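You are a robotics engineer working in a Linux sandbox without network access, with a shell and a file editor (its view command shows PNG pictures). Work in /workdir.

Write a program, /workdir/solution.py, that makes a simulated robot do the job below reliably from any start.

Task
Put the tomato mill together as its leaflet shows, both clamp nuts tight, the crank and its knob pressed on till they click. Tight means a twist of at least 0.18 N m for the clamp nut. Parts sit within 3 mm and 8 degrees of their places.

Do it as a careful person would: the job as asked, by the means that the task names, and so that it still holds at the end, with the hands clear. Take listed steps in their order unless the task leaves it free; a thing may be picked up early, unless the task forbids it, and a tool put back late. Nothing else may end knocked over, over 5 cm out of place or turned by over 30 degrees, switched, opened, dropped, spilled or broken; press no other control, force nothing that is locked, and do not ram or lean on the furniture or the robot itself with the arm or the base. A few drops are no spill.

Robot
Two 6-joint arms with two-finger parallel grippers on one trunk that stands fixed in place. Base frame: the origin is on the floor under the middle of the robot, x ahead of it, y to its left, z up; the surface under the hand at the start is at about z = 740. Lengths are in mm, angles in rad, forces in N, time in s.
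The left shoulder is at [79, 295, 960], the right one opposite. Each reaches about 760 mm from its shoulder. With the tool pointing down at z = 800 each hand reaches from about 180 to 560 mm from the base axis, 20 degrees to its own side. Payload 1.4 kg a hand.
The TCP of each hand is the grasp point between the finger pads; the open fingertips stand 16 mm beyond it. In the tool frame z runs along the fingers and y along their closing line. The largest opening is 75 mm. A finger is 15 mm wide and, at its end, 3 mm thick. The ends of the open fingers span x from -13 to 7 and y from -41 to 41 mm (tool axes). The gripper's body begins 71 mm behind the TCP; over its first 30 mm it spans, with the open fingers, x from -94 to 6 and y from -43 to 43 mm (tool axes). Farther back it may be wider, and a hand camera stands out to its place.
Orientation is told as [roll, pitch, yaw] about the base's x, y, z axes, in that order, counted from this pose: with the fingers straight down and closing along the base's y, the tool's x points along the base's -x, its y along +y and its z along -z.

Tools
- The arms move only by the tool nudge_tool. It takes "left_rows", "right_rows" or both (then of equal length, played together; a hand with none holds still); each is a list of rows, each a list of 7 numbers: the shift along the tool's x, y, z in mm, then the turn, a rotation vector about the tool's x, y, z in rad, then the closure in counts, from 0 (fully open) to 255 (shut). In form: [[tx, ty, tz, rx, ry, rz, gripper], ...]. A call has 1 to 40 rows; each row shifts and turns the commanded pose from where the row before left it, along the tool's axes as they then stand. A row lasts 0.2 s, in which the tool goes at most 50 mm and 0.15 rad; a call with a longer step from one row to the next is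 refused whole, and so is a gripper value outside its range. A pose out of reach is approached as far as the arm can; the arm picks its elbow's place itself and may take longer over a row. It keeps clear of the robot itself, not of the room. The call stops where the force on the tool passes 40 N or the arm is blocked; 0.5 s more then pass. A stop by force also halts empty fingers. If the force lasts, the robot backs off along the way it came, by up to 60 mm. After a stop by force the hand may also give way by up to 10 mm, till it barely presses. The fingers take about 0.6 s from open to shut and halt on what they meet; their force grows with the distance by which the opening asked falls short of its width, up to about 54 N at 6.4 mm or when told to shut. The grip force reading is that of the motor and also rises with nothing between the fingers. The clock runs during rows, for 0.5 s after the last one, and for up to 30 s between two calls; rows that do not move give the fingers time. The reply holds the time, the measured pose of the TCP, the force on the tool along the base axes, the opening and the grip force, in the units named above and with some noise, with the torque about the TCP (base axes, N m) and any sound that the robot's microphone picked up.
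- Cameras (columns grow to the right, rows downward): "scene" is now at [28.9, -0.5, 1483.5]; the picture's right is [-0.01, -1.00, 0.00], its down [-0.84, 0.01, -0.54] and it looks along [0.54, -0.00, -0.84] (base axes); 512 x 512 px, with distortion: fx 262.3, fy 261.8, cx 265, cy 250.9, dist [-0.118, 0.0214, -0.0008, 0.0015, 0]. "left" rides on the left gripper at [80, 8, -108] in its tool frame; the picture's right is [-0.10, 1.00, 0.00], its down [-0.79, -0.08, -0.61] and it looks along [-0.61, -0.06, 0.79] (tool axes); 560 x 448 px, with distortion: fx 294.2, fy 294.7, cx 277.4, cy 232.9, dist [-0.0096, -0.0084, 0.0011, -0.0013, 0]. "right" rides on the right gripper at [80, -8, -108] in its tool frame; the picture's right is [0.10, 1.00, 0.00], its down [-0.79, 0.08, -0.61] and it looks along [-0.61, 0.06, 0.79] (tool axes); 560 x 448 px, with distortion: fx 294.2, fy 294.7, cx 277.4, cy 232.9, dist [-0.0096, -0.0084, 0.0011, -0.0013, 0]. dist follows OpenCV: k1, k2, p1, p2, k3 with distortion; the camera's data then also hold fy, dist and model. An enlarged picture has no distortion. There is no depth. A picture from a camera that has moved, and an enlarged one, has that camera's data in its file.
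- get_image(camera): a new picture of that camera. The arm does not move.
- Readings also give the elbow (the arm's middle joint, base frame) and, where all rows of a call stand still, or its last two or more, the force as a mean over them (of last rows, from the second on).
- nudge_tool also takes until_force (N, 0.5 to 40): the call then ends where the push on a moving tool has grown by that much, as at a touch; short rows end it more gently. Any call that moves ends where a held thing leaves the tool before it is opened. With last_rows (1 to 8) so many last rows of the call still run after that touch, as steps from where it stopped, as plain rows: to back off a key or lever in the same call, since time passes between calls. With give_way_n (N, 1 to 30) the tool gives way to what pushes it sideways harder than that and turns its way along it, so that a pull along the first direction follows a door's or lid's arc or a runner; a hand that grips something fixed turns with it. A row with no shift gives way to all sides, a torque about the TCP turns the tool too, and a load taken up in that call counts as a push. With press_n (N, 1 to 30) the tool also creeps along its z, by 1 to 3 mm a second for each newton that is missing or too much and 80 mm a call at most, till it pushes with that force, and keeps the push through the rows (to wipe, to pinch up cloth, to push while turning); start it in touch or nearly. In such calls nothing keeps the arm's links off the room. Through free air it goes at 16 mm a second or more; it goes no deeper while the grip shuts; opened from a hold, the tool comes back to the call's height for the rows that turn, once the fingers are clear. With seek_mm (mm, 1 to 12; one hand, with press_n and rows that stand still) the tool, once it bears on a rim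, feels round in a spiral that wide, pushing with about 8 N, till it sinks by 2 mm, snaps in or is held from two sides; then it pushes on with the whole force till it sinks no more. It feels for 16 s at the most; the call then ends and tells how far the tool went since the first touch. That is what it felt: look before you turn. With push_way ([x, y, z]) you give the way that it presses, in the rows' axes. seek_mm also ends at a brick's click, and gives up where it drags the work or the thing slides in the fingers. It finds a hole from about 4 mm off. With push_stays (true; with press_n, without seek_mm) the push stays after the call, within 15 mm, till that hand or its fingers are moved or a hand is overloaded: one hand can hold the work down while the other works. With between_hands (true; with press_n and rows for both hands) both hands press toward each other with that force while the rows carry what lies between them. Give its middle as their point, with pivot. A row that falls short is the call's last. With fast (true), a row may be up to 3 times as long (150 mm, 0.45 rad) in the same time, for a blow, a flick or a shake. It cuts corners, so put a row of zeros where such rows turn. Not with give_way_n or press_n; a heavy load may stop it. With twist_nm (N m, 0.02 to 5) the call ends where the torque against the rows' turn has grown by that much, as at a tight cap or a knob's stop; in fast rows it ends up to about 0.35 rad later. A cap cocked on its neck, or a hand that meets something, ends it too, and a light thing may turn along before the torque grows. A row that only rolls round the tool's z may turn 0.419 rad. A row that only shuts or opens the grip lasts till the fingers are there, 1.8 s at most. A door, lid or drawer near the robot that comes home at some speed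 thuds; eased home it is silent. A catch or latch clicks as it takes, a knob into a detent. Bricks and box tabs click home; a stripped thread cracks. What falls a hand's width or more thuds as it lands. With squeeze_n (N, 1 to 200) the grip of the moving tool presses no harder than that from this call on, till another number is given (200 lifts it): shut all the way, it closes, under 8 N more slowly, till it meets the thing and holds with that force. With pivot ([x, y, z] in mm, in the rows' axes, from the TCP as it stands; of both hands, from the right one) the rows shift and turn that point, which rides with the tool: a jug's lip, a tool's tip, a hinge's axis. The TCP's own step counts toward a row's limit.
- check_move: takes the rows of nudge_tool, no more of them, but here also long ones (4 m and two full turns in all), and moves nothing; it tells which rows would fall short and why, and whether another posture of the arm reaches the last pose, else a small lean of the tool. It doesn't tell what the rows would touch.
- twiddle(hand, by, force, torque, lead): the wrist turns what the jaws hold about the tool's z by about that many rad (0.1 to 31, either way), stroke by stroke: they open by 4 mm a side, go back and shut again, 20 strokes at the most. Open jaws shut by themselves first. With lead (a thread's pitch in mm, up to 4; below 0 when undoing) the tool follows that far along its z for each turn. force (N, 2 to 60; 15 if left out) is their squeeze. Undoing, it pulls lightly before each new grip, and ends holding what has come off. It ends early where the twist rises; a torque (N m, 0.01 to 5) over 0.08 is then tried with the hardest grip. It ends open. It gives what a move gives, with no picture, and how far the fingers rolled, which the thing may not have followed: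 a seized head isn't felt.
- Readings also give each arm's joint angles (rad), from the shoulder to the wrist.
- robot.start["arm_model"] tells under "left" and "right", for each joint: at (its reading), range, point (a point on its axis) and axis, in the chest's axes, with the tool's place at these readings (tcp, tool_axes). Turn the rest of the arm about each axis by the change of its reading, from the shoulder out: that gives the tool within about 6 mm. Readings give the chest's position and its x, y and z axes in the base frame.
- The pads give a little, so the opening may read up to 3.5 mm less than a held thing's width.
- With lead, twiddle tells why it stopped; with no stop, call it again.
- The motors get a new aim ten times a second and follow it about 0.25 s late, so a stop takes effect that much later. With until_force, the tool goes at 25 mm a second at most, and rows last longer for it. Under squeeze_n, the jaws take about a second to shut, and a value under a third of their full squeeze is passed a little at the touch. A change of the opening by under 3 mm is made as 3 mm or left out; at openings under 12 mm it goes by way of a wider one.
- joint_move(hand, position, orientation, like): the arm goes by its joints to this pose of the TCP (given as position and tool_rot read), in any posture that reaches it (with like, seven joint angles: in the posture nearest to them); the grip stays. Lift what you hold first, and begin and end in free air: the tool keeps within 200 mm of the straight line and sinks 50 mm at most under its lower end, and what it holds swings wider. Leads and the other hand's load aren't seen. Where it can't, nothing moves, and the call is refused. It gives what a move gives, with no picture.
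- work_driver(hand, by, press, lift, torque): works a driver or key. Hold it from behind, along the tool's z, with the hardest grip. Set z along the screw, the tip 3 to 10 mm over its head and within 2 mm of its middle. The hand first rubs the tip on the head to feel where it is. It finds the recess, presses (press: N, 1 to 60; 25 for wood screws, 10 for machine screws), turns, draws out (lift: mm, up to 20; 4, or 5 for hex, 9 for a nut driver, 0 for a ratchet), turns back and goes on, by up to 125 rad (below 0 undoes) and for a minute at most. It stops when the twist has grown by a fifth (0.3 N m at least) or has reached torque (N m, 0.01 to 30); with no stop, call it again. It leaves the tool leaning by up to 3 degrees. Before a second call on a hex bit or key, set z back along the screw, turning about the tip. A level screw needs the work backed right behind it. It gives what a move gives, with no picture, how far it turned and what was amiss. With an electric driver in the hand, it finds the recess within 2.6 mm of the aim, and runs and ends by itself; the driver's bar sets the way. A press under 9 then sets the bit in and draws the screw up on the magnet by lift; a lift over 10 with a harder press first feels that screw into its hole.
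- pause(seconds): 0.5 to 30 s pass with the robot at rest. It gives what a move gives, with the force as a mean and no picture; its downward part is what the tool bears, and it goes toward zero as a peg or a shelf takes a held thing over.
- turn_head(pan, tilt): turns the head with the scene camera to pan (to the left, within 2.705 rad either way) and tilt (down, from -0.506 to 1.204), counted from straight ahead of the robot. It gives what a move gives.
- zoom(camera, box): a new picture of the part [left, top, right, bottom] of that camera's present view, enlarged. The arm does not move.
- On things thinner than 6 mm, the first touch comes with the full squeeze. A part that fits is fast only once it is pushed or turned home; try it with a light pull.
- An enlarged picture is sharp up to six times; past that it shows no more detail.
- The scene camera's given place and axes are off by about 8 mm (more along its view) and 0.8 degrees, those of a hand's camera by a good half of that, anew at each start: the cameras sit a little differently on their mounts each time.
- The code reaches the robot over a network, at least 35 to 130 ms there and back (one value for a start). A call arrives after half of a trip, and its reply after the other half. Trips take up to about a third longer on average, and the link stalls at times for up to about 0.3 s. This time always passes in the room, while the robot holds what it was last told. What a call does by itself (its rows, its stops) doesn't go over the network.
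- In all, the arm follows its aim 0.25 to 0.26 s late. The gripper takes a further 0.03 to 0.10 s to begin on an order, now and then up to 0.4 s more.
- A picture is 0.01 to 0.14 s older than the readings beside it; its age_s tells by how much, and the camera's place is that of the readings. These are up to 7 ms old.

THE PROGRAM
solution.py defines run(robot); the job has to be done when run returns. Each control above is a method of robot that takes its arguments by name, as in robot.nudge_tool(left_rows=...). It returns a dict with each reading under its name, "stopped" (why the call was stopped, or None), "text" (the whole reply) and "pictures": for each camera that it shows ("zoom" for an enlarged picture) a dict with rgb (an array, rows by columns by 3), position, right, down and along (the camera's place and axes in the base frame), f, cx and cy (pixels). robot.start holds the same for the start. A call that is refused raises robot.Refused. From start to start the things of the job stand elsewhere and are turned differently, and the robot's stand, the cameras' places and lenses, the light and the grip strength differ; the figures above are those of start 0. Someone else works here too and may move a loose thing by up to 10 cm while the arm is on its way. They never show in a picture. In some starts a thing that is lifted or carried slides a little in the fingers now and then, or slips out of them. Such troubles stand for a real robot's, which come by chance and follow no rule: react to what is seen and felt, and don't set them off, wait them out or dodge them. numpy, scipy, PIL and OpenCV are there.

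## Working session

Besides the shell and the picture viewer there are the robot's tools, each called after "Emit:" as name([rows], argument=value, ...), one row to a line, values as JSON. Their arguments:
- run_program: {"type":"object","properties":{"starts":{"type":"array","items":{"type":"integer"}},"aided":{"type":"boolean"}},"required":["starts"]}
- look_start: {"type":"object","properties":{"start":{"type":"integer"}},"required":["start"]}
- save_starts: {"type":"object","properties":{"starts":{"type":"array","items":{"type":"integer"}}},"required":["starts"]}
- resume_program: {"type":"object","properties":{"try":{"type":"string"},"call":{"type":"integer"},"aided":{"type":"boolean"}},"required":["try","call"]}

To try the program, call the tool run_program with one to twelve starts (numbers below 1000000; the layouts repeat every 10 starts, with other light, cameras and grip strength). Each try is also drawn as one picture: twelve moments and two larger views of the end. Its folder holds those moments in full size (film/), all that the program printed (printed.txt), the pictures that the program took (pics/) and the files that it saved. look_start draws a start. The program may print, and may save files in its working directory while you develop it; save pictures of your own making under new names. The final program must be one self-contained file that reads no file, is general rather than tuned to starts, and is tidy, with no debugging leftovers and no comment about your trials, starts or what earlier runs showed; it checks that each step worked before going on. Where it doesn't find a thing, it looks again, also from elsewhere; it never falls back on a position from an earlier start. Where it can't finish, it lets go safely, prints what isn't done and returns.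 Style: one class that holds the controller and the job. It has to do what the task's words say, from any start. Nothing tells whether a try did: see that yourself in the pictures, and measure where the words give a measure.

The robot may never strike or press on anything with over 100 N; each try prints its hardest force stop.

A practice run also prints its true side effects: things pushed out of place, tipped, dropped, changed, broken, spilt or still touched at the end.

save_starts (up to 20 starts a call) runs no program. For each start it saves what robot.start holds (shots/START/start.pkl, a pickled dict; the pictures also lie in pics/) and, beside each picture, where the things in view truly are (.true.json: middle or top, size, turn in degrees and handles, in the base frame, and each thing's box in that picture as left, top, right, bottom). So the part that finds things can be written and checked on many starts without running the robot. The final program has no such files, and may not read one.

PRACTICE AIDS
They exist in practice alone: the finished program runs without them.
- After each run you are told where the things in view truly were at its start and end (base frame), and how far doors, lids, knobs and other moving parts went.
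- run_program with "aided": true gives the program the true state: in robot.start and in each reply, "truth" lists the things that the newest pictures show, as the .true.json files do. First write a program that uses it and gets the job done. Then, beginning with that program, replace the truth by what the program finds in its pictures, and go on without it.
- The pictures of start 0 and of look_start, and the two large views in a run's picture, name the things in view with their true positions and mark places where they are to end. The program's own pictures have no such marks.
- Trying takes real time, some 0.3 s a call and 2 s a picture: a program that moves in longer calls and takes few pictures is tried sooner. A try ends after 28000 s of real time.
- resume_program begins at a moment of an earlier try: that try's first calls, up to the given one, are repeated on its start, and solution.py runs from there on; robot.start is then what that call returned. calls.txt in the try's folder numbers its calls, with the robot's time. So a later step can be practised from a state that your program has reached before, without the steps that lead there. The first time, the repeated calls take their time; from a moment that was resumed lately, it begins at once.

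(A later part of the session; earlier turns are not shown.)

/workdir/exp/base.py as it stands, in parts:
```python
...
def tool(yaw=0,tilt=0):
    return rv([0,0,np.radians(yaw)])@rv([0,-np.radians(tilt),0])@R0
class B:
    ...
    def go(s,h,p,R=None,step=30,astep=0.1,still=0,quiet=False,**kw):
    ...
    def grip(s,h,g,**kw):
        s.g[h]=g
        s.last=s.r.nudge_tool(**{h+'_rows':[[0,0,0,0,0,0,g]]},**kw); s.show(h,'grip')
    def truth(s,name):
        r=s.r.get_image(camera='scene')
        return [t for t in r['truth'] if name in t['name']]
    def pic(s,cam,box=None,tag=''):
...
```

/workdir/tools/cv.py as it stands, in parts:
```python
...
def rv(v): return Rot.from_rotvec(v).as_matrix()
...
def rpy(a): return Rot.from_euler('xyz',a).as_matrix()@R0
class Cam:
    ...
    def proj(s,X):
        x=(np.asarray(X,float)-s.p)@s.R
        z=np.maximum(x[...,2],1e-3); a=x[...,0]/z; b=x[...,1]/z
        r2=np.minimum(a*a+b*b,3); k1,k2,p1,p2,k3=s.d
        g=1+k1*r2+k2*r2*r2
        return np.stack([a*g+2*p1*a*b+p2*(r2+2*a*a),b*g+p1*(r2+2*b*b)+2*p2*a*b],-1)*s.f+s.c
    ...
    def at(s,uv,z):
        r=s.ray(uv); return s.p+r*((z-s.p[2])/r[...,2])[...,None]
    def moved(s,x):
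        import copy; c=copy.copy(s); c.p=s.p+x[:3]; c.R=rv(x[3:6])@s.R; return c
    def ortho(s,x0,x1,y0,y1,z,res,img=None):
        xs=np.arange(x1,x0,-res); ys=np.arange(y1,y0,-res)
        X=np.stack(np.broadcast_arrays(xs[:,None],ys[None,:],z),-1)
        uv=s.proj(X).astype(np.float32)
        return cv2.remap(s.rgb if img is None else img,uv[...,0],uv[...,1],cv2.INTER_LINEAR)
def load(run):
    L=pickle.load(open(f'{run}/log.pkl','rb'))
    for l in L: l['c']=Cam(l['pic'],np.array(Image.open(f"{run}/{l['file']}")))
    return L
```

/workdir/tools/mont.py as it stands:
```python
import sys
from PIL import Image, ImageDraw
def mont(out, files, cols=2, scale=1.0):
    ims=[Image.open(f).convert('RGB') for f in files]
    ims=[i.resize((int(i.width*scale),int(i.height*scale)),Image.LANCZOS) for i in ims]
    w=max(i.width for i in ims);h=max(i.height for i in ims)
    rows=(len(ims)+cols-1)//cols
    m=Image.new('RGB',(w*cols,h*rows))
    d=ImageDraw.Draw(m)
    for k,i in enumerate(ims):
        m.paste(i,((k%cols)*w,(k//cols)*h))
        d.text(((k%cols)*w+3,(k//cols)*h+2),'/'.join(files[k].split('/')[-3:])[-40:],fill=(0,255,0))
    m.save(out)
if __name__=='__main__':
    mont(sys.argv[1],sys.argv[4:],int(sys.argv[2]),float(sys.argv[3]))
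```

View /workdir/tmp/a.png

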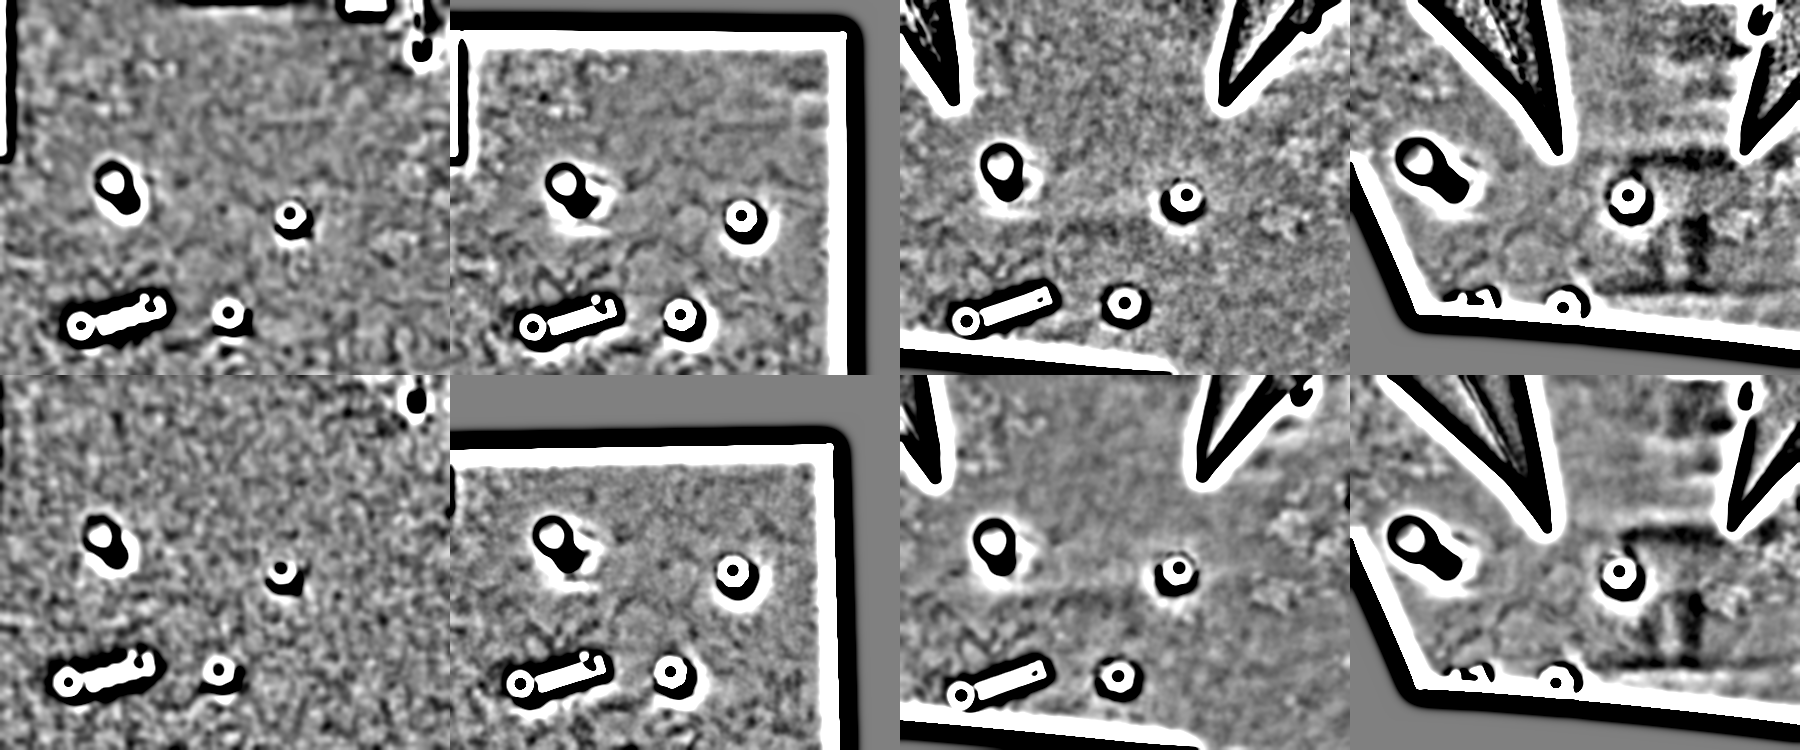

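```bash
cd /workdir && cat >> tools/cv.py <<'EOF'
def ringfind(c,xy,z,rings,search=25,res=0.25):
    """rings: list of (radius, sign) sign +1: brighter outside"""
    m=search+max(r for r,_ in rings)+3
    o=c.ortho(xy[0]-m,xy[0]+m,xy[1]-m,xy[1]+m,z,res).astype(np.float32)
    g=cv2.GaussianBlur(o[...,0],(0,0),0.4/res)
    gu=cv2.Sobel(g,-1,1,0);gv=cv2.Sobel(g,-1,0,1); n=np.hypot(gu,gv)+10; gu/=n; gv/=n
    k=int((max(r for r,_ in rings)+2)/res); v,u=np.mgrid[-k:k+1,-k:k+1]*res; rr=np.hypot(u,v)+1e-6
    w=sum(sg*np.exp(-.5*((rr-r)/.4)**2)/r for r,sg in rings); w/=np.abs(w).sum()
    s=cv2.matchTemplate(gu,(w*u/rr).astype(np.float32),cv2.TM_CCORR)+cv2.matchTemplate(gv,(w*v/rr).astype(np.float32),cv2.TM_CCORR)
    i,j=np.unravel_index(s.argmax(),s.shape)
    return np.array([xy[0]+m-(i+k)*res,xy[1]+m-(j+k)*res,z]),s.max()
def truthpts(T):
    P=[]
    for t in T:
        c=np.array(t['centre']); a=np.radians(t['yaw']); d=np.array([np.cos(a),np.sin(a),0]); n=t['name']
        if t['foot_top_z'][0]>760: continue
        if n=='clamp nut': P.append(([*c[:2],755],[(3,1),(13.5,-1)]))
        if n=='bearing bush': P.append(([*c[:2],757],[(5.3,1),(12,-1)]))
        if n=='sieve disc': P.append(([*c[:2],742],[(50,-1)]))
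        if n=='mill crank': P.append(([*(c-28.5*d)[:2],754],[(4,1),(9.5,-1)]))
        if n=='bridge bar': P.append(([*c[:2],757],[(8.5,1)]))
    return P
def scenecal(cams,T,verbose=False):
    obs=[]
    for X,rings in truthpts(T):
        for c in cams:
            uv=c.proj(X)
            if (uv>35).all() and (uv<477).all():
                Y,sc=ringfind(c,X,X[2],rings)
                if verbose: print(np.array(X),Y-X,sc)
                if sc>.3: obs.append((c,np.array(X),c.proj(Y)))
    def f(x): return np.concatenate([c.moved(x).at(uv,X[2])[:2]-X[:2] for c,X,uv in obs]+[x[:3]/8*.4,x[3:]/.014*.4])
    r=least_squares(f,np.zeros(6),loss='soft_l1',x_scale=[1,1,1,.001,.001,.001])
    if verbose: print(r.x[:3],np.degrees(r.x[3:]),r.fun)
    return r.x
EOF
cat > tmp/t.py <<'EOF'
import sys; sys.path.insert(0,'tools')
from cv import *
BOX=(190,720,-350,400)
def hp(c,hand):
    rgb=c.rgb.astype(np.float32); g=np.log(rgb.mean(2)+5)
    sm=cv2.GaussianBlur(g,(0,0),1.5)
    grad=np.hypot(cv2.Sobel(sm,-1,1,0),cv2.Sobel(sm,-1,0,1))/8
    s=cv2.GaussianBlur(rgb,(0,0),2); ch=(s[...,0]-s[...,2])/(s.sum(2)+10)
    ok=(grad<0.02)&(np.abs(ch-np.median(ch[:200]))<0.04)&(s.mean(2)>55)&(s.mean(2)<190)
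    ok=cv2.erode(ok.astype(np.uint8),np.ones((7,7)),borderValue=0).astype(np.float32)
    G=c.ortho(*BOX,740,1,cv2.GaussianBlur(g,(0,0),.7)); M=(c.ortho(*BOX,740,1,ok)>.99).astype(np.float32)
    b=lambda a,s:cv2.GaussianBlur(a*M,(0,0),s)/(cv2.GaussianBlur(M,(0,0),s)+1e-3)
    h=b(G,1.3)-b(G,5); h-=b(h,5)
    return np.clip(h,-.03,.03)*M,M
def register(c,MAP,MM):
    x=np.zeros(6)
    for it,(S,P) in enumerate([(28,22),(8,16),(4,16),(3,16)]):
        cc=c.moved(x); H,M=hp(cc,True); O=[]
        for i in range(S+P,H.shape[0]-S-P,12):
            for j in range(S+P,H.shape[1]-S-P,12):
                if M[i-P:i+P+1,j-P:j+P+1].mean()<.7 or MM[i-P:i+P+1,j-P:j+P+1].mean()<.7: continue
                s=cv2.matchTemplate(MAP[i-P-S:i+P+S+1,j-P-S:j+P+S+1],H[i-P:i+P+1,j-P:j+P+1],cv2.TM_CCOEFF_NORMED)
                a,b=np.unravel_index(s.argmax(),s.shape)
                if s.max()<.45 or min(a,b)==0 or max(a,b)==2*S: continue
                da=.5*(s[a-1,b]-s[a+1,b])/(s[a-1,b]-2*s[a,b]+s[a+1,b]); db=.5*(s[a,b-1]-s[a,b+1])/(s[a,b-1]-2*s[a,b]+s[a,b+1])
                O.append([BOX[1]-i,BOX[3]-j,740,BOX[1]-i-(a+da-S),BOX[3]-j-(b+db-S),740])
        O=np.array(O)
        if len(O)<10: return None
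        uv=cc.proj(O[:,:3])
        def f(x): return np.concatenate([(c.moved(x).at(uv,740)-O[:,3:])[:,:2].ravel(),x[:3]/50,x[3:]/.3])
        for fs in ([10,4,1.5] if it==0 else [.5]):
            r=least_squares(f,x,loss='cauchy',f_scale=fs,x_scale=[1,1,1,.003,.003,.003]); x=r.x
    e=np.abs(r.fun[:-6]); cov=np.linalg.inv(r.jac.T@r.jac)*(1.5*np.median(e))**2*5
    return x,len(O),np.median(e),np.sqrt(np.diag(cov))
if __name__=='__main__':
  D=[]
  for run in sys.argv[1:]:
    L=load(run)
    zs=[l['c'] for l in L if l['cam']=='scene' and l['box'] is not None]
    x=scenecal(zs,L[0]['truth'],False); print(run,x[:3],np.degrees(x[3:]))
    hs=[hp(z.moved(x),False) for z in zs]
    MM=sum(m for h,m in hs); MAP=sum(h for h,m in hs)/np.maximum(MM,1); MM=np.minimum(MM,1)
    for i,l in enumerate(L):
        if l['cam']=='scene' or l['box'] is not None: continue
        h=l['cam']; r=register(l['c'],MAP,MM)
        if r is None: continue
        x,n,e,sd=r; p=np.array(l['read'][h+'_position']); R=rpy(l['read'][h+'_tool_rot'])
        dt=x[:3]+(rv(x[3:])-np.eye(3))@(p-l['c'].p)
        q=np.delete(l['read'][h+'_joint angles'],2)
        print(i,h[0],q,'dtcp',dt.round(1),'rot',np.degrees(x[3:]).round(1),'tool',np.degrees(R.T@x[3:]).round(1),n,round(e,2),np.degrees(sd[3:]).max().round(2))
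        D.append(dict(run=run,i=i,h=h,q=q,p=p,R=R,x=x,dt=dt,sd=sd,n=n,e=e,cp=l['c'].p,cR=l['c'].R))
  pickle.dump(D,open('tmp/reg.pkl','wb'))
EOF
cp tmp/t.py tools/reg.py; time python3 tools/reg.py runs/004_start0 runs/004_start10
```

```text
runs/004_start0 [ 1.8  10.35  7.51] [ 0.52 -0.62 -0.51]
5 l [0.31 0.22 1.71 1.22 1.57 0.31] dtcp [ 1.9  2.8 -7.4] rot [ 0.3 -1.  -2.2] tool [-0.3 -1.   2.2] 428 0.26 0.06
6 l [0.31 0.33 1.96 0.84 1.57 0.31] dtcp [ 2.2  3.  -7.2] rot [ 0.3 -1.  -2.2] tool [-0.3 -1.   2.2] 273 0.23 0.05
7 l [0.53 0.53 1.68 0.93 1.57 0.53] dtcp [ 2.8  2.5 -8.1] rot [ 0.3 -0.9 -2.1] tool [-0.3 -0.9  2.1] 270 0.24 0.07
8 l [ 0.61  0.56  1.63  0.95  1.57 -0.07] dtcp [ 4.7  0.4 -8.6] rot [ 0.4 -1.2 -2. ] tool [-1.1 -0.7  2. ] 276 0.3 0.06
9 l [ 0.7   0.52  1.71  0.93  1.57 -0.87] dtcp [ 4.9 -3.5 -8.5] rot [ 0.2 -1.3 -2. ] tool [-1.3  0.2  2. ] 196 0.27 0.11
10 l [0.49 0.47 1.77 0.91 1.57 1.18] dtcp [-1.7  1.7 -8.2] rot [ 0.2 -0.9 -2.4] tool [ 0.4 -0.8  2.4] 422 0.29 0.05
11 l [ 0.75  0.93  0.8   1.42  1.57 -0.03] dtcp [  5.2  -1.2 -10.3] rot [ 0.3 -1.2 -2.1] tool [-1.  -0.7  2.1] 350 0.28 0.07
12 l [ 0.73  1.05  0.54  1.55  1.57 -0.05] dtcp [  3.7  -2.8 -10.2] rot [ 0.3 -1.2 -2.3] tool [-1.  -0.7  2.3] 352 0.24 0.05
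13 l [ 0.72  0.49  1.53  0.69  1.55 -0.05] dtcp [ 4.4 -3.3 -6.7] rot [ 1.1 -1.7 -1.8] tool [-1.1 -0.4  2.5] 226 0.37 0.15
14 l [ 0.6   0.83  0.89  0.98  1.56 -0.02] dtcp [ 5.4 -3.3 -7.2] rot [ 1.1 -1.4 -2. ] tool [-0.7 -0.5  2.6] 63 0.33 0.32
15 l [0.34 0.56 1.52 0.63 1.63 0.14] dtcp [ 4.   0.8 -5.4] rot [ 1.2 -0.9 -2. ] tool [-0.4 -0.7  2.4] 161 0.24 0.13
16 l [0.26 0.61 1.69 0.83 1.57 0.25] dtcp [ 2.1  2.5 -7.5] rot [ 0.4 -1.  -2.5] tool [-0.4 -1.   2.5] 157 0.24 0.07
17 l [1.11 0.85 1.19 1.09 1.57 0.07] dtcp [  4.1  -3.3 -12.4] rot [ 0.4 -1.4 -2.2] tool [-1.4 -0.3  2.2] 198 0.18 0.06
19 r [0.31 0.21 1.7  1.23 1.57 0.31] dtcp [ 1.   3.5 -0.6] rot [ 2.4 -3.1  2.7] tool [-2.4 -3.1 -2.7] 516 0.28 0.04
20 r [0.31 0.33 1.96 0.85 1.57 0.31] dtcp [ 0.8  3.2 -0. ] rot [ 2.3 -3.2  2.7] tool [-2.3 -3.1 -2.7] 338 0.24 0.05
21 r [0.54 0.54 1.66 0.94 1.57 0.54] dtcp [-0.1  5.1  0.1] rot [ 2.8 -2.5  2.7] tool [-2.8 -2.4 -2.7] 418 0.23 0.04
22 r [ 0.61  0.56  1.62  0.95  1.57 -0.08] dtcp [ 0.5  7.2 -0.8] rot [ 3.1 -2.2  2.6] tool [-1.  -3.7 -2.6] 362 0.25 0.04
23 r [ 0.7   0.52  1.71  0.92  1.57 -0.87] dtcp [-0.9 11.  -0.8] rot [ 3.2 -1.8  2.7] tool [ 1.8 -3.2 -2.7] 236 0.21 0.1
24 r [0.49 0.47 1.77 0.9  1.57 1.18] dtcp [-2.8  5.6  1.2] rot [ 2.6 -2.6  3. ] tool [-3.7 -0.4 -3. ] 291 0.25 0.07
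25 r [ 0.75  0.92  0.81  1.41  1.57 -0.02] dtcp [-0.   9.2 -1.9] rot [ 3.2 -1.8  2.7] tool [-1.  -3.5 -2.7] 519 0.24 0.03
26 r [ 0.73  1.04  0.56  1.54  1.57 -0.05] dtcp [ 1.4 12.8  2.1] rot [ 3.9 -2.6  2.9] tool [-0.9 -4.6 -2.9] 485 0.26 0.04
27 r [ 0.72  0.49  1.55  0.68  1.55 -0.06] dtcp [-2.1  9.3  5. ] rot [ 2.  -2.8  3.2] tool [-0.8 -3.4 -3.1] 358 0.3 0.05
28 r [ 0.6   0.84  0.86  1.    1.56 -0.01] dtcp [-1.2  7.3  4.7] rot [ 1.7 -2.8  3.2] tool [-1.1 -3.3 -3. ] 225 0.21 0.08
29 r [0.34 0.56 1.52 0.64 1.63 0.14] dtcp [-0.4  3.5  5.5] rot [ 1.1 -3.1  3.4] tool [-1.9 -3.2 -2.8] 145 0.33 0.17
30 r [0.26 0.62 1.68 0.83 1.58 0.24] dtcp [0.6 3.  0.4] rot [ 2.  -3.2  3. ] tool [-2.  -3.2 -3. ] 168 0.28 0.1
31 r [1.1  0.85 1.2  1.08 1.57 0.07] dtcp [-3.9 12.8 -1.8] rot [ 3.4 -0.6  2.7] tool [-1.2 -3.2 -2.7] 236 0.19 0.05
33 l [-0.78 -0.1   1.92  1.32  1.57 -0.25] dtcp [-1.3  7.4 -7.7] rot [ 0.5 -0.7 -2.5] tool [-0.1 -0.8  2.5] 255 0.25 0.13
34 l [-0.78 -0.1   1.92  1.32  1.57 -0.25] dtcp [-1.3  8.2 -7.8] rot [ 0.3 -0.6 -2.5] tool [ 0.1 -0.7  2.5] 232 0.26 0.14
35 l [-0.78 -0.1   1.92  1.32  1.57 -0.25] dtcp [-1.4  7.9 -7.9] rot [ 0.4 -0.7 -2.4] tool [ 0.  -0.8  2.4] 250 0.25 0.12
runs/004_start10 [ 3.37  6.37 -1.79] [ 0.38  0.2  -0.32]
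5 l [0.3  0.22 1.71 1.22 1.57 0.3 ] dtcp [ 0.9 -2.2 -6.1] rot [ 0.3 -0.9 -2.7] tool [-0.3 -0.9  2.7] 379 0.32 0.08
6 l [0.3  0.33 1.97 0.84 1.57 0.3 ] dtcp [ 2.  -2.7 -5.6] rot [ 0.3 -0.8 -2.6] tool [-0.3 -0.8  2.6] 296 0.23 0.04
7 l [0.54 0.53 1.67 0.93 1.57 0.53] dtcp [ 2.4 -3.2 -6.6] rot [ 0.2 -0.8 -2.6] tool [-0.2 -0.8  2.6] 228 0.23 0.11
8 l [ 0.61  0.56  1.63  0.95  1.57 -0.07] dtcp [ 0.8 -4.4 -6.9] rot [ 0.3 -1.1 -2.5] tool [-0.9 -0.7  2.5] 289 0.31 0.07
9 l [ 0.7   0.51  1.72  0.92  1.57 -0.86] dtcp [-1.9 -4.6 -6.6] rot [ 0.1 -1.5 -2.5] tool [-1.5  0.1  2.5] 196 0.4 0.21
10 l [0.49 0.47 1.78 0.9  1.57 1.18] dtcp [ 2.  -2.6 -6.6] rot [-0.  -0.3 -2.9] tool [ 0.2 -0.3  2.9] 261 0.23 0.08
11 l [ 0.76  0.92  0.81  1.41  1.57 -0.02] dtcp [ 0.6 -5.4 -8.1] rot [ 0.2 -1.  -2.5] tool [-0.9 -0.6  2.5] 341 0.3 0.08
12 l [ 0.73  1.04  0.57  1.53  1.57 -0.05] dtcp [-0.3 -7.2 -7.8] rot [ 0.3 -1.  -2.8] tool [-0.9 -0.5  2.8] 364 0.34 0.09
13 l [ 0.72  0.49  1.53  0.69  1.55 -0.05] dtcp [ 0.  -7.1 -6.1] rot [ 1.  -1.8 -2.4] tool [-0.8 -0.5  3. ] 215 0.32 0.11
14 l [ 0.6   0.83  0.89  0.98  1.57 -0.01] dtcp [ 0.3 -7.8 -3.7] rot [ 1.5 -1.4 -2.4] tool [-0.8 -0.3  3. ] 69 0.29 0.25
15 l [0.34 0.56 1.52 0.64 1.64 0.14] dtcp [-2.1 -8.2 -5.1] rot [ 1.8 -2.  -1.6] tool [-1.2 -1.6  2.4] 45 0.45 0.69
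16 l [0.26 0.61 1.69 0.82 1.57 0.25] dtcp [ 1.5 -3.7 -6.2] rot [ 0.4 -0.9 -3. ] tool [-0.4 -0.9  3. ] 138 0.44 0.16
17 l [1.11 0.85 1.19 1.09 1.57 0.07] dtcp [-0.6 -5.9 -9.7] rot [ 0.1 -1.2 -2.6] tool [-1.1 -0.5  2.6] 196 0.21 0.07
19 r [0.3  0.23 1.7  1.23 1.57 0.3 ] dtcp [-3.9  1.1  3. ] rot [ 2.1 -2.9  2.4] tool [-2.1 -2.8 -2.4] 427 0.24 0.04
20 r [0.31 0.33 1.96 0.84 1.57 0.31] dtcp [-3.9  1.1  3.1] rot [ 2.1 -2.9  2.4] tool [-2.1 -2.9 -2.4] 279 0.25 0.07
21 r [0.54 0.54 1.66 0.94 1.57 0.53] dtcp [-4.6  3.   3.2] rot [ 2.6 -2.2  2.4] tool [-2.6 -2.3 -2.4] 415 0.23 0.05
22 r [ 0.61  0.56  1.63  0.95  1.57 -0.08] dtcp [-2.5  2.8  2.2] rot [ 2.8 -2.1  2.3] tool [-0.8 -3.4 -2.3] 356 0.28 0.05
23 r [ 0.7   0.52  1.71  0.92  1.57 -0.86] dtcp [0.5 5.4 2.1] rot [ 3.1 -1.8  2.3] tool [ 1.8 -3.2 -2.3] 163 0.25 0.14
24 r [0.49 0.47 1.77 0.9  1.57 1.18] dtcp [-7.   6.7  5.1] rot [ 2.4 -2.3  2.6] tool [-3.3 -0.3 -2.6] 217 0.27 0.1
25 r [ 0.76  0.92  0.81  1.41  1.57 -0.02] dtcp [-1.9  4.2  0.9] rot [ 2.9 -1.5  2.3] tool [-1.1 -3.1 -2.3] 348 0.23 0.08
26 r [ 0.73  1.04  0.56  1.54  1.57 -0.05] dtcp [-1.7  6.7  3.6] rot [ 3.2 -2.1  2.6] tool [-0.8 -3.8 -2.6] 375 0.22 0.07
27 r [ 0.72  0.5   1.53  0.69  1.55 -0.06] dtcp [-4.5  4.1  5.2] rot [ 1.8 -2.6  2.8] tool [-0.7 -3.1 -2.8] 334 0.32 0.06
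28 r [ 0.6   0.84  0.88  0.99  1.56 -0.02] dtcp [-2.8  2.3  4.8] rot [ 1.5 -2.3  3. ] tool [-1.2 -2.8 -2.7] 101 0.31 0.4
29 r [0.34 0.56 1.51 0.64 1.64 0.15] dtcp [-4.5  0.5  7. ] rot [ 0.8 -2.5  3. ] tool [-1.6 -2.6 -2.6] 127 0.34 0.2
30 r [0.26 0.61 1.69 0.83 1.57 0.25] dtcp [-4.2  0.7  3.8] rot [ 1.7 -2.9  2.6] tool [-1.7 -2.9 -2.6] 123 0.3 0.12
31 r [1.1  0.86 1.18 1.09 1.57 0.07] dtcp [-4.7  7.4  0.6] rot [ 3.1 -0.5  2.4] tool [-1.2 -2.9 -2.4] 242 0.21 0.06
33 l [-0.78 -0.1   1.92  1.33  1.57 -0.25] dtcp [ 1.   2.3 -7.7] rot [ 0.4 -0.6 -3. ] tool [-0.  -0.7  3. ] 201 0.25 0.14
34 l [-0.78 -0.1   1.92  1.33  1.57 -0.25] dtcp [ 0.7  2.4 -6.8] rot [ 0.5 -0.5 -2.8] tool [-0.1 -0.7  2.8] 231 0.24 0.12
35 l [-0.78 -0.1   1.92  1.33  1.57 -0.25] dtcp [ 1.2  2.8 -7.8] rot [ 0.2 -0.6 -2.9] tool [ 0.1 -0.6  2.9] 209 0.24 0.13
real	1m11.426s
user	1m6.926s
sys	0m5.198s
```

```bash
cd /workdir && cat > tools/kin.py <<'EOF'
import sys; sys.path.insert(0,'/workdir/tools')
from cv import *
AM=pickle.load(open('/workdir/shots/0/start.pkl','rb'))['arm_model']
IDX=[0,1,3,4,5,6]
def fk(h,q,full=False):
    m=AM[h]; R=np.eye(3); t=np.zeros(3); A=[];P=[]
    for k,i in enumerate(IDX):
        a=np.array(m['axis'][i]); a/=np.linalg.norm(a); p=np.array(m['point'][i])
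        A.append(R@a); P.append(R@p+t+[0,0,960.3])
        Q=rv(a*(q[k]-m['at'][i])); t=t+R@(p-Q@p); R=R@Q
    out=(R@m['tcp']+t+[0,0,960.3], R@np.array(m['tool_axes']).T)
    return out+(np.array(A),np.array(P)) if full else out
def skew(v): return np.array([[0,-v[2],v[1]],[v[2],0,-v[0]],[-v[1],v[0],0]])
EOF
cat > tmp/t.py <<'EOF'
import sys; sys.path.insert(0,'tools')
from kin import *
D=pickle.load(open('tmp/reg.pkl','rb'))
for run in sorted({d['run'] for d in D}):
  for h in('left','right'):
    S=[d for d in D if d['run']==run and d['h']==h and np.degrees(d['sd'][3:]).max()<.21]
    Js=[];ys=[];fe=[]
    for d in S:
        p,R,A,P=fk(h,d['q'],True); fe.append(p-d['p'])
        J=np.vstack([np.cross(A,p-P).T,A.T])
        mount=np.block([[R,np.zeros((3,3))],[np.zeros((3,3)),R]])
        base=np.block([[np.eye(3),-skew(p-P[0])],[np.zeros((3,3)),np.eye(3)]])
        Js.append(np.hstack([J,mount,base])); ys.append(np.r_[d['dt'],d['x'][3:]])
    W=np.tile([1/.5]*3+[1/.002]*3,len(S)); J=np.vstack(Js); y=np.concatenate(ys)
    pr=np.r_[[.04]*6,[10]*3,[.03]*3,[10]*3,[.01]*3]
    x=np.linalg.lstsq(np.vstack([J*W[:,None],np.diag(1/pr)]),np.r_[y*W,np.zeros(len(pr))],rcond=None)[0]
    res=(y-J@x).reshape(-1,6); res[:,3:]=np.degrees(res[:,3:])
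    print(run,h,'fk',np.abs(fe).max(0)); print(' dq',np.degrees(x[:6]),'mount',x[6:9],np.degrees(x[9:12]),'base',x[12:15],np.degrees(x[15:]))
    print(' rms',np.sqrt((res**2).mean(0)))
    if run.endswith('t0'):
      for d,r in zip(S,res): print('   ',d['i'],r.round(1))
EOF
python3 tmp/t.py
```

```text
runs/004_start0 left fk [0.63 0.49 0.82]
 dq [ 0.12  1.17  0.1  -1.41  0.17 -1.42] mount [-1.33  3.62  3.43] [-0.19  0.19  0.72] base [-3.19 -1.02 -1.71] [ 0.07 -0.96 -0.01]
 rms [0.47 0.61 0.22 0.09 0.09 0.17]
    5 [-0.7  0.8  0.2 -0.1 -0.1  0. ]
    6 [ 0.1  0.3  0.3 -0.1 -0.   0. ]
    7 [ 1.   0.5  0.4 -0.   0.1  0.2]
    8 [ 0.3  0.6  0.   0.  -0.   0.2]
    9 [-0.   0.9 -0.3 -0.1  0.   0.3]
    10 [-0.2 -0.3 -0.   0.   0.  -0.1]
    11 [ 0.9  0.7 -0.2 -0.1 -0.   0.2]
    12 [-0.6 -0.8 -0.2 -0.1 -0.  -0.1]
    13 [-0.7 -0.7  0.1  0.1  0.1  0.1]
    15 [-0.2 -0.7 -0.2 -0.   0.3 -0.1]
    16 [-0.  -0.4  0.2  0.  -0.  -0.2]
    17 [ 0.3 -0.8 -0.4  0.2 -0.2  0.1]
    33 [-0.  -0.4  0.   0.1 -0.  -0.2]
    34 [-0.   0.4 -0.  -0.1  0.  -0.2]
    35 [-0.1  0.  -0.1  0.   0.  -0.2]
runs/004_start0 right fk [0.53 0.51 0.56]
 dq [-0.1   0.03  1.02 -4.1  -1.35 -1.89] mount [-1.61 -1.81 -4.59] [-0.07 -0.19 -1.02] base [-10.86   0.42  -0.87] [ 0.02 -0.42 -0.01]
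 rms [0.44 0.92 0.94 0.22 0.23 0.15]
    19 [-0.4 -0.6  0.3  0.1 -0.  -0.1]
    20 [ 0.3 -0.5  0.2  0.  -0.1 -0.1]
    21 [ 0.8 -0.6 -0.  -0.   0.1 -0.1]
    22 [ 0.2 -0.8  0.1  0.   0.  -0.2]
    23 [-0.2 -0.6 -0.   0.   0.  -0.1]
    24 [ 0.1  0.6 -0.4  0.   0.   0.2]
    25 [-0.3 -1.3 -1.  -0.1  0.1 -0.2]
    26 [ 0.5  2.   2.9  0.7 -0.7  0.1]
    27 [-0.1  1.5 -0.2 -0.3  0.   0. ]
    28 [-1.   0.  -1.2 -0.2  0.2  0. ]
    29 [ 0.2 -0.3 -0.3 -0.   0.2  0.2]
    30 [-0.5 -0.1  0.1 -0.1 -0.   0.2]
    31 [ 0.2  0.7 -0.3 -0.1  0.1 -0.1]
runs/004_start10 left fk [0.44 0.36 0.75]
 dq [ 0.06  0.85 -0.   -1.07 -0.05 -1.7 ] mount [-1.88 -1.53  1.81] [-0.45  0.21  0.99] base [-3.54 -1.5  -3.76] [-0.04 -0.8  -0.  ]
 rms [0.52 0.66 0.49 0.06 0.08 0.16]
runs/004_start10 right fk [0.83 0.56 0.64]
 dq [-0.3  -0.03  0.81 -3.8  -1.55 -1.82] mount [ 2.92 -3.13 -4.41] [ 0.13 -0.09 -0.95] base [-11.34   0.27   2.35] [-0.21 -0.34 -0.02]
 rms [0.39 0.81 0.61 0.14 0.19 0.14]
```

```bash
cd /workdir
cat > tmp/t.py <<'EOF'
import sys,json; sys.path.insert(0,'tools')
from kin import *
L=load('runs/004_start0')
zs=[l['c'] for l in L if l['cam']=='scene' and l['box'] is not None]
x=scenecal(zs,L[0]['truth'],True)
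def zc(n): return Cam(json.load(open(f'runs/001_start0/pics/00{n+1}_zoom.json')),np.array(Image.open(f'runs/001_start0/z{n}.png'))).moved(x)
c=zc(5)
for n,uv,z in [('ns',(512,497),870),('fs',(497,127),870),('nsb',(514,525),850),('tab',(481,553),850),('tab',(549,552),850),('tab',(480,499),850),('riml',(290,335),850),('rimr',(723,330),850),('rimt',(500,172),850),('ledge',(396,430),780),('ledge',(633,430),780),('ledge',(513,341),780),('in',(411,435),780),('in',(618,435),780),('in',(513,354),780),('h',(35,370),840),('h',(250,358),840),('f',(332,500),745),('f',(621,620),745)]:
    print(n,c.at((np.array(uv)+.5)/1.5-.5,z))
D=pickle.load(open('tmp/reg.pkl','rb'))
H={d['i']:L[d['i']]['c'].moved(d['x']) for d in D if d['run'].endswith('t0')}
def circ(c,r,z): a=np.linspace(0,2*np.pi,60); return np.c_[c[0]+r*np.cos(a),c[1]+r*np.sin(a),np.full(60,z)]
C=np.array([573.8,44.5]); a=np.radians(3); d=np.array([np.cos(a),np.sin(a)]); e=np.array([-d[1],d[0]])
W=[circ(C,82,850),circ(C,45,780),circ(C,51,780)]+[circ(C+s*97*d,3,z) for s in(1,-1) for z in(850,870)]+[np.array([[*(C+e*t),840] for t in np.linspace(82,193,20)])]
ims=[]
for cam in [c,H[7],H[12],H[14],H[15],H[28]]:
    im=cv2.resize(cam.rgb,None,fx=1.5,fy=1.5,interpolation=cv2.INTER_CUBIC)
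    for w in W:
        for u in (cam.proj(w)+.5)*1.5-.5: cv2.circle(im,(int(round(u[0])),int(round(u[1]))),1,(0,255,0),-1)
    ims.append(np.pad(im,((0,0),(0,840-im.shape[1]),(0,0)))[:600])
Image.fromarray(np.vstack([np.hstack(ims[i:i+2]) for i in (0,2,4)])).save('tmp/a.png')
EOF
python3 tmp/t.py
```

```text
[ 446. -146.  742.] [-14.25 -11.5    0.  ] 0.5298516
[ 446. -146.  742.] [-13.75 -11.25   0.  ] 0.5784833
[ 514. -254.  757.] [-14.25  -8.75   0.  ] 0.6865913
[421. -44. 757.] [-15. -13.   0.] 0.92243445
[421. -44. 757.] [-15.   -12.75   0.  ] 0.9219291
[367. 111. 755.] [-16.   -15.75   0.  ] 0.85957044
[289. 160. 755.] [-15.75 -16.75   0.  ] 0.8122802
[279.67 278.25 754.  ] [-15.75 -19.5    0.  ] 0.9030509
[ 1.8  10.35  7.51] [ 0.52 -0.62 -0.51] [-0.03 -0.21  0.48  0.03 -0.19  0.31  0.04 -0.26  0.04 -0.01 -0.06 -0.06 -0.8   0.34  0.42 -0.14  0.09  0.52  0.38  0.26 -0.31 -0.25]
ns [476.92  43.98 870.  ]
fs [666.2  52.1 870. ]
nsb [478.38  44.2  850.  ]
tab [465.96  56.34 850.  ]
tab [465.87  31.08 850.  ]
tab [490.63  57.16 850.  ]
riml [572.77 134.55 850.  ]
rimr [571.41 -38.32 850.  ]
rimt [660.12  51.83 850.  ]
ledge [578.01  99.04 780.  ]
ledge [575.76  -2.56 780.  ]
ledge [626.28  49.33 780.  ]
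in [575.17  92.5  780.  ]
in [573.22   3.91 780.  ]
in [618.88  49.25 780.  ]
h [565.32 237.77 840.  ]
h [569.57 151.8  840.  ]
f [566.84 130.06 745.  ]
f [501.75   4.08 745.  ]
```

View /workdir/tmp/a.png

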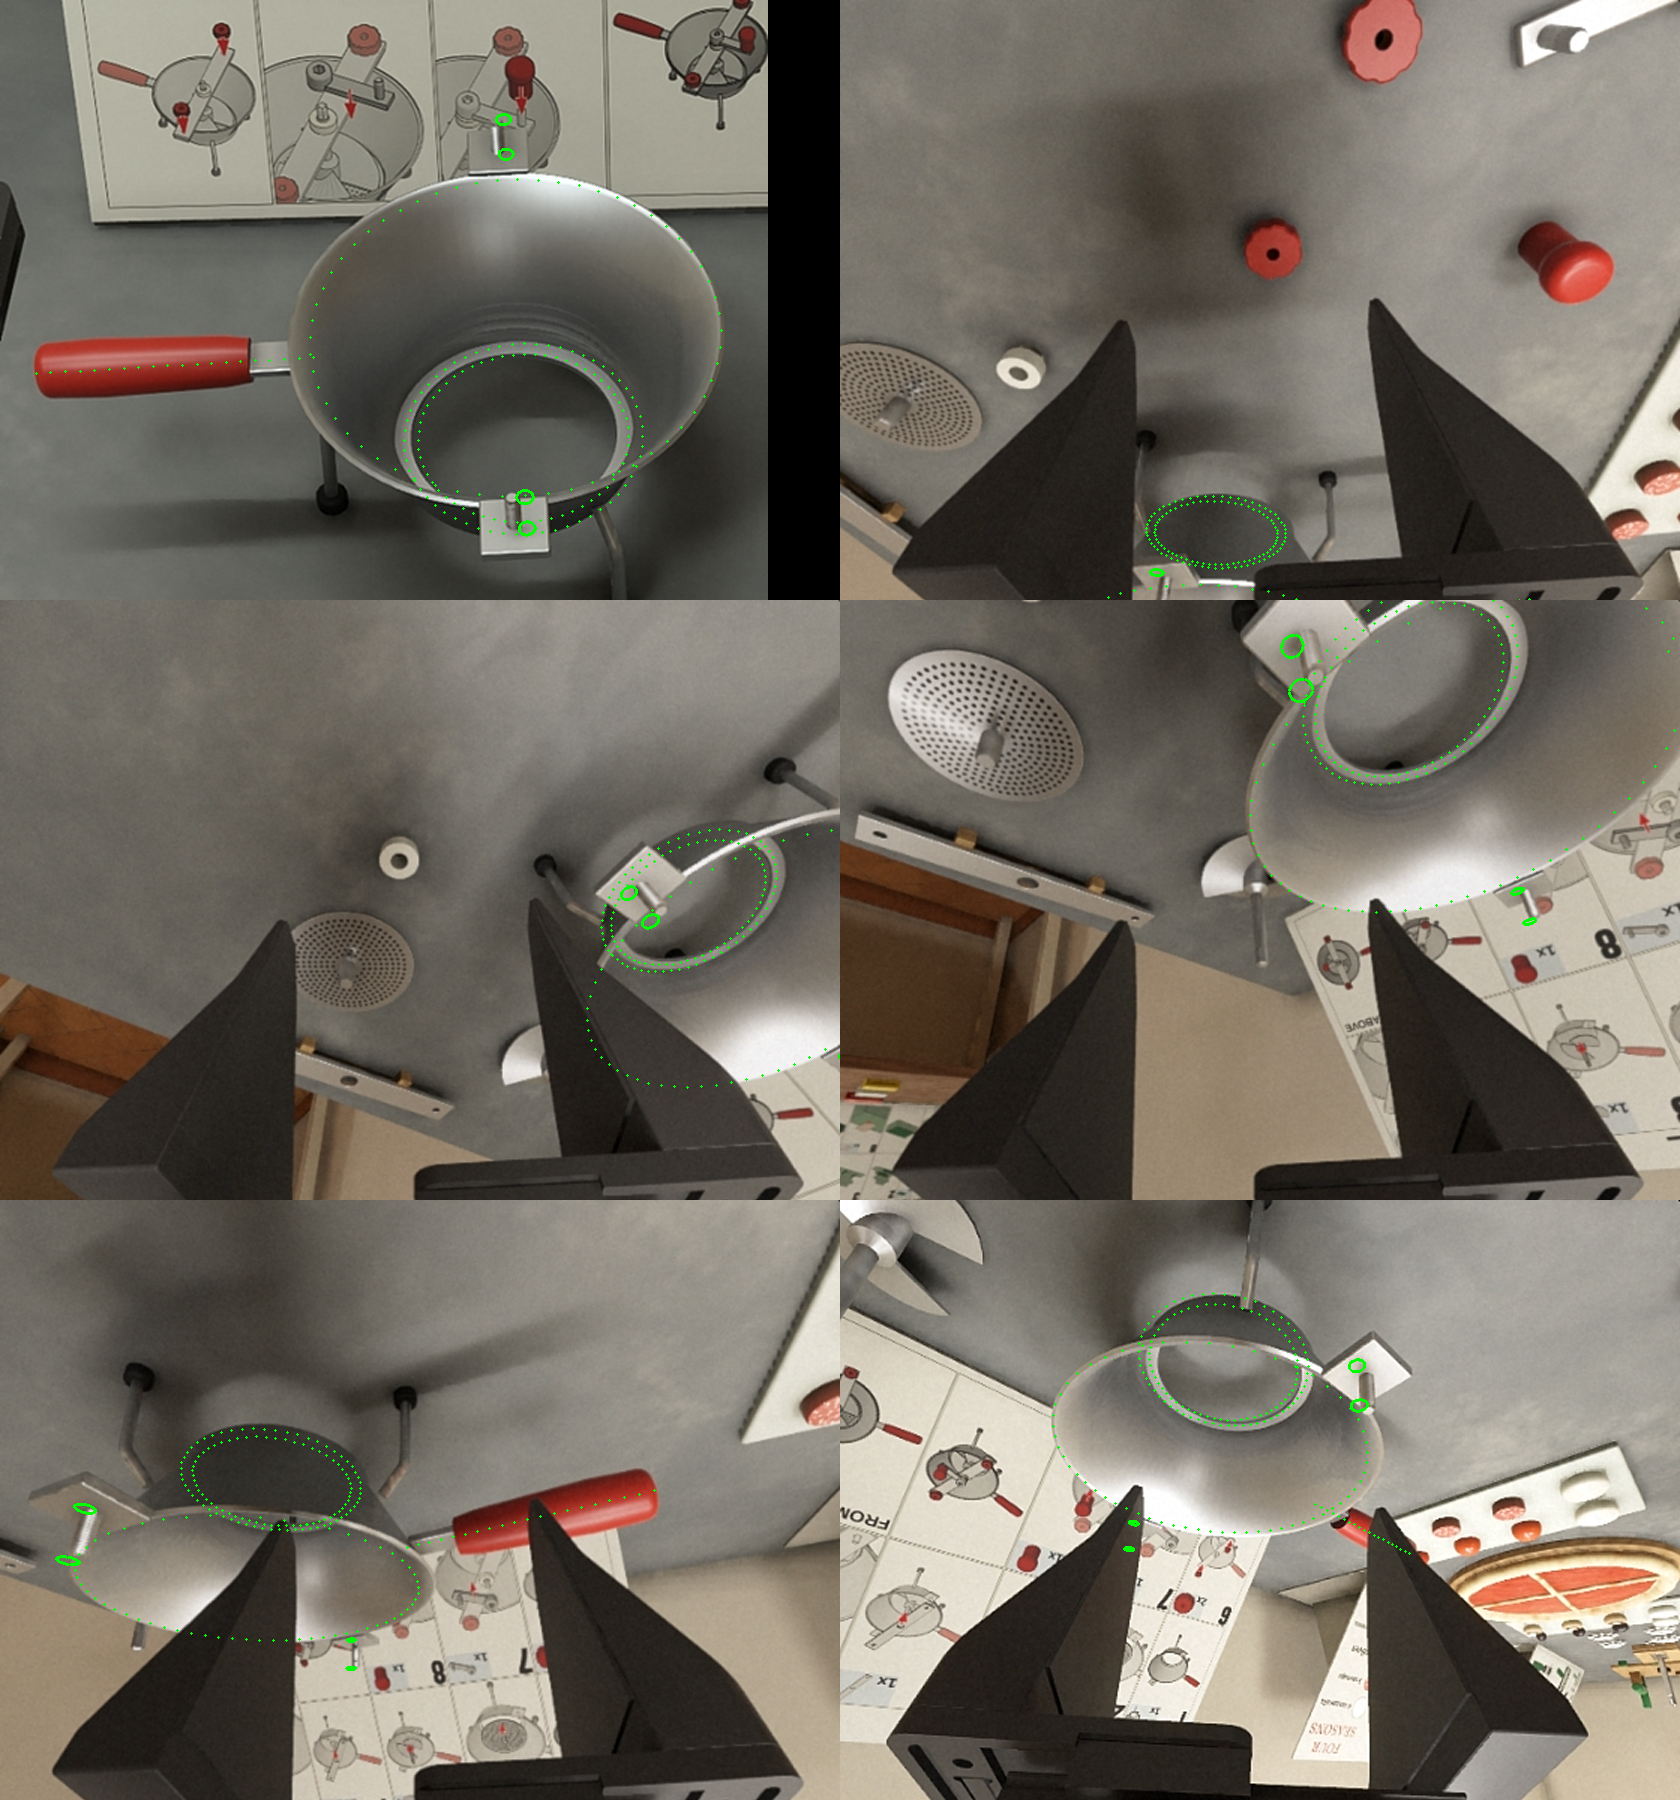

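```bash
cd /workdir && cat > exp/e3.py <<'EOF'
def run(robot):
    b=B(robot)
    b.go('left',[300,40,880],tool(0),quiet=True)
    b.go('right',[310,-90,885],tool(90,45),quiet=True)
    b.grip('left',255)
    b.pic('right'); b.pic('right',[200,130,400,330])
    b.grip('left',0)
    b.go('left',[300,40,880],tool(-90),quiet=True)
    b.pic('right'); b.pic('scene',[150,170,330,350])
    b.go('left',[300,60,880],tool(60),quiet=True)
    b.pic('right')
    b.go('right',[250,-450,1000],tool(-30),quiet=True)
    b.go('left',[380,60,920],tool(0,25),quiet=True)
    b.go('left',[472,42,910],tool(3,25))
    b.grip('left',80)
    b.go('left',[472,42,863],tool(3,25))
    b.pic('left')
    b.grip('left',255); b.pic('left')
    for dz in (3,6,10,15):
        b.go('left',[472,42,863+dz],still=2)
    print(b.truth('bowl'))
    for x in (450,420,390,360):
        b.go('left',[x,42,875],step=6)
    print(b.truth('bowl'))
    b.go('left',[360,42,863],step=6)
    b.grip('left',80)
    b.go('left',[360,42,920])
    b.pic('left')
EOF
cat exp/base.py exp/e3.py > solution.py
```

```text
(no output)
```

Emit:
run_program(starts=[0], aided=true)

```text
start 0: the program ran to its end; ended at 48 s after 33 calls; force stops 0; side effects: none; picture: runs/005_start0/film.png
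truly, at the start (base frame, mm): tomato mill bowl middle [571.0, 99.0, 805.0], turned -87.0 degrees; sieve disc middle [446.0, -146.0, 751.0], turned 96.0 degrees; mill paddle middle [654.0, -129.0, 789.0], turned 101.0 degrees; bridge bar middle [514.0, -254.0, 754.0], turned 5.0 degrees; bearing bush middle [421.0, -44.0, 748.0], turned 143.0 degrees; clamp nut middle [367.0, 111.0, 747.0], turned -132.0 degrees; clamp nut middle [289.0, 160.0, 747.0], turned -60.0 degrees; mill crank middle [288.0, 251.0, 753.0], turned -73.0 degrees; crank knob middle [387.0, 245.0, 760.0], turned -6.0 degrees; wooden rest middle [514.0, -254.0, 746.0], turned 5.0 degrees; mozzarella slice middle [457.0, 378.0, 754.0], turned -90.0 degrees; sausage slice middle [523.0, 378.0, 754.0], turned -53.0 degrees; mozzarella slice middle [460.0, 442.0, 754.0], turned 90.0 degrees; tomato half middle [526.0, 442.0, 756.0], turned 127.0 degrees; prep board middle [557.0, 410.0, 744.0], turned -90.0 degrees; tomato half middle [592.0, 442.0, 756.0], turned 164.0 degrees
truly, at the end (base frame, mm): tomato mill bowl middle [462.0, 95.0, 805.0], turned -88.0 degrees; sieve disc middle [446.0, -146.0, 751.0], turned 96.0 degrees; mill paddle middle [654.0, -129.0, 789.0], turned 101.0 degrees; bridge bar middle [514.0, -254.0, 754.0], turned 5.0 degrees; bearing bush middle [421.0, -44.0, 748.0], turned 143.0 degrees; clamp nut middle [367.0, 111.0, 747.0], turned -132.0 degrees; clamp nut middle [289.0, 160.0, 747.0], turned -60.0 degrees; mill crank middle [288.0, 251.0, 753.0], turned -73.0 degrees; crank knob middle [387.0, 245.0, 760.0], turned -6.0 degrees; wooden rest middle [514.0, -254.0, 746.0], turned 5.0 degrees; sausage slice middle [523.0, 378.0, 754.0], turned -53.0 degrees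; sausage slice middle [589.0, 378.0, 754.0], turned -16.0 degrees
0.  40. 880.] err [-1.1  0.  -0.2] rot [-0.11  0.17  0.11] F [-0.5, 0.1, 0.3] M [0.03, 0.0, -0.01] w 0.0 40.1 
grip l t 9.8 cmd [300.  40. 880.] err [-0.7 -0.8  0.2] rot [-0.11  0.11  0.11] F [-0.6, -0.4, -0.4] M [0.02, 0.0, 0.0] w 75.0 0.0 
 l t 29.6 cmd [472.  42. 910.] err [-1.2  2.3  0.7] rot [-0.2  -0.22  0.28] F [-3.4, 1.5, -1.6] M [-0.05, -0.06, 0.03] w 75.0 0.0 
grip l t 30.6 cmd [472.  42. 910.] err [-0.7  2.   0.8] rot [-0.29 -0.34  0.35] F [-0.9, 0.9, 0.0] M [-0.01, -0.02, 0.02] w 51.0 0.0 
 l t 31.6 cmd [472.  42. 863.] err [ 0.6 -0.2  3.8] rot [-0.14 -0.28  0.31] F [0.9, -0.7, -0.1] M [0.01, 0.07, -0.01] w 51.0 0.0 
grip l t 33.3 cmd [472.  42. 863.] err [0.5 1.3 2.9] rot [-0.1  -0.1   0.45] F [-0.6, -0.2, 1.1] M [0.03, 0.09, 0.16] w 25.3 53.6 
 l t 34.7 cmd [472.  42. 866.] err [0.5 1.4 0.1] rot [-0.1  -0.1   0.56] F [0.3, -0.7, 0.4] M [0.02, 0.03, 0.1] w 25.3 53.5 
 l t 35.9 cmd [472.  42. 869.] err [ 0.3  1.  -2.8] rot [-0.1  -0.1   0.45] F [0.7, 0.3, -1.0] M [-0.07, 0.0, 0.06] w 25.3 54.0 
 l t 37.1 cmd [472.  42. 873.] err [ 0.   1.  -6.2] rot [-0.1   0.01  0.45] F [-1.2, 1.9, -2.3] M [-0.21, -0.03, 0.06] w 25.3 53.8 
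 l t 38.2 cmd [472.  42. 878.] err [-0.9  1.  -8.2] rot [-0.02  0.42  0.5 ] F [-0.3, 1.0, -2.8] M [-0.15, -0.02, 0.06] w 25.3 53.4 
[{'name': 'tomato mill bowl', 'centre': [569.0, 98.0, 806.0], 'size': [275.0, 220.0, 130.0], 'yaw': -87.0, 'tilt': 1, 'foot_top_z': [739.0, 873.0]}]
 l t 39.7 cmd [450.  42. 875.] err [ 3.8  1.  -6.3] rot [-0.47  0.11  0.39] F [2.9, -1.7, -1.5] M [0.01, -0.04, -0.06] w 25.3 53.8 
 l t 41.3 cmd [420.  42. 875.] err [ 2.8  0.3 -6.2] rot [-0.48  0.16  0.39] F [2.6, -1.1, -2.0] M [-0.14, -0.06, 0.04] w 25.3 53.6 
 l t 42.8 cmd [390.  42. 875.] err [ 3.5 -0.5 -5.3] rot [-0.59  0.27  0.52] F [1.7, 0.6, -2.1] M [-0.14, -0.05, 0.02] w 25.3 54.4 
 l t 44.4 cmd [360.  42. 875.] err [ 4.4 -0.6 -5.3] rot [-0.47 -0.01  0.51] F [2.2, -0.6, -1.4] M [-0.11, -0.03, -0.01] w 25.3 53.9 
[{'name': 'tomato mill bowl', 'centre': [463.0, 96.0, 805.0], 'size': [275.0, 220.0, 130.0], 'yaw': -88.0, 'tilt': 1, 'foot_top_z': [737.0, 874.0]}]
 l t 45.5 cmd [360.  42. 863.] err [ 2.1 -0.7  2.8] rot [ 0.02 -0.44  0.32] F [0.2, -0.1, 4.0] M [0.07, 0.0, 0.09] w 25.3 53.9 
grip l t 46.4 cmd [360.  42. 863.] err [ 1.9 -0.3  2.1] rot [ 0.12 -0.32  0.37] F [-0.3, 0.1, 0.7] M [0.0, 0.0, -0.02] w 51.5 0.1 
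 l t 47.4 cmd [360.  42. 920.] err [ 1.8 -0.3 -4.6] rot [0.41 0.1  0.23] F [-0.3, -0.2, -1.2] M [0.02, -0.05, -0.01] w 51.5 0.0
```

```bash
cd /workdir && R=$(ls -d runs/*start0 | tail -1); python3 tools/mont.py tmp/a.png 3 1 $R/p00*.png
```

```text
(no output)
```

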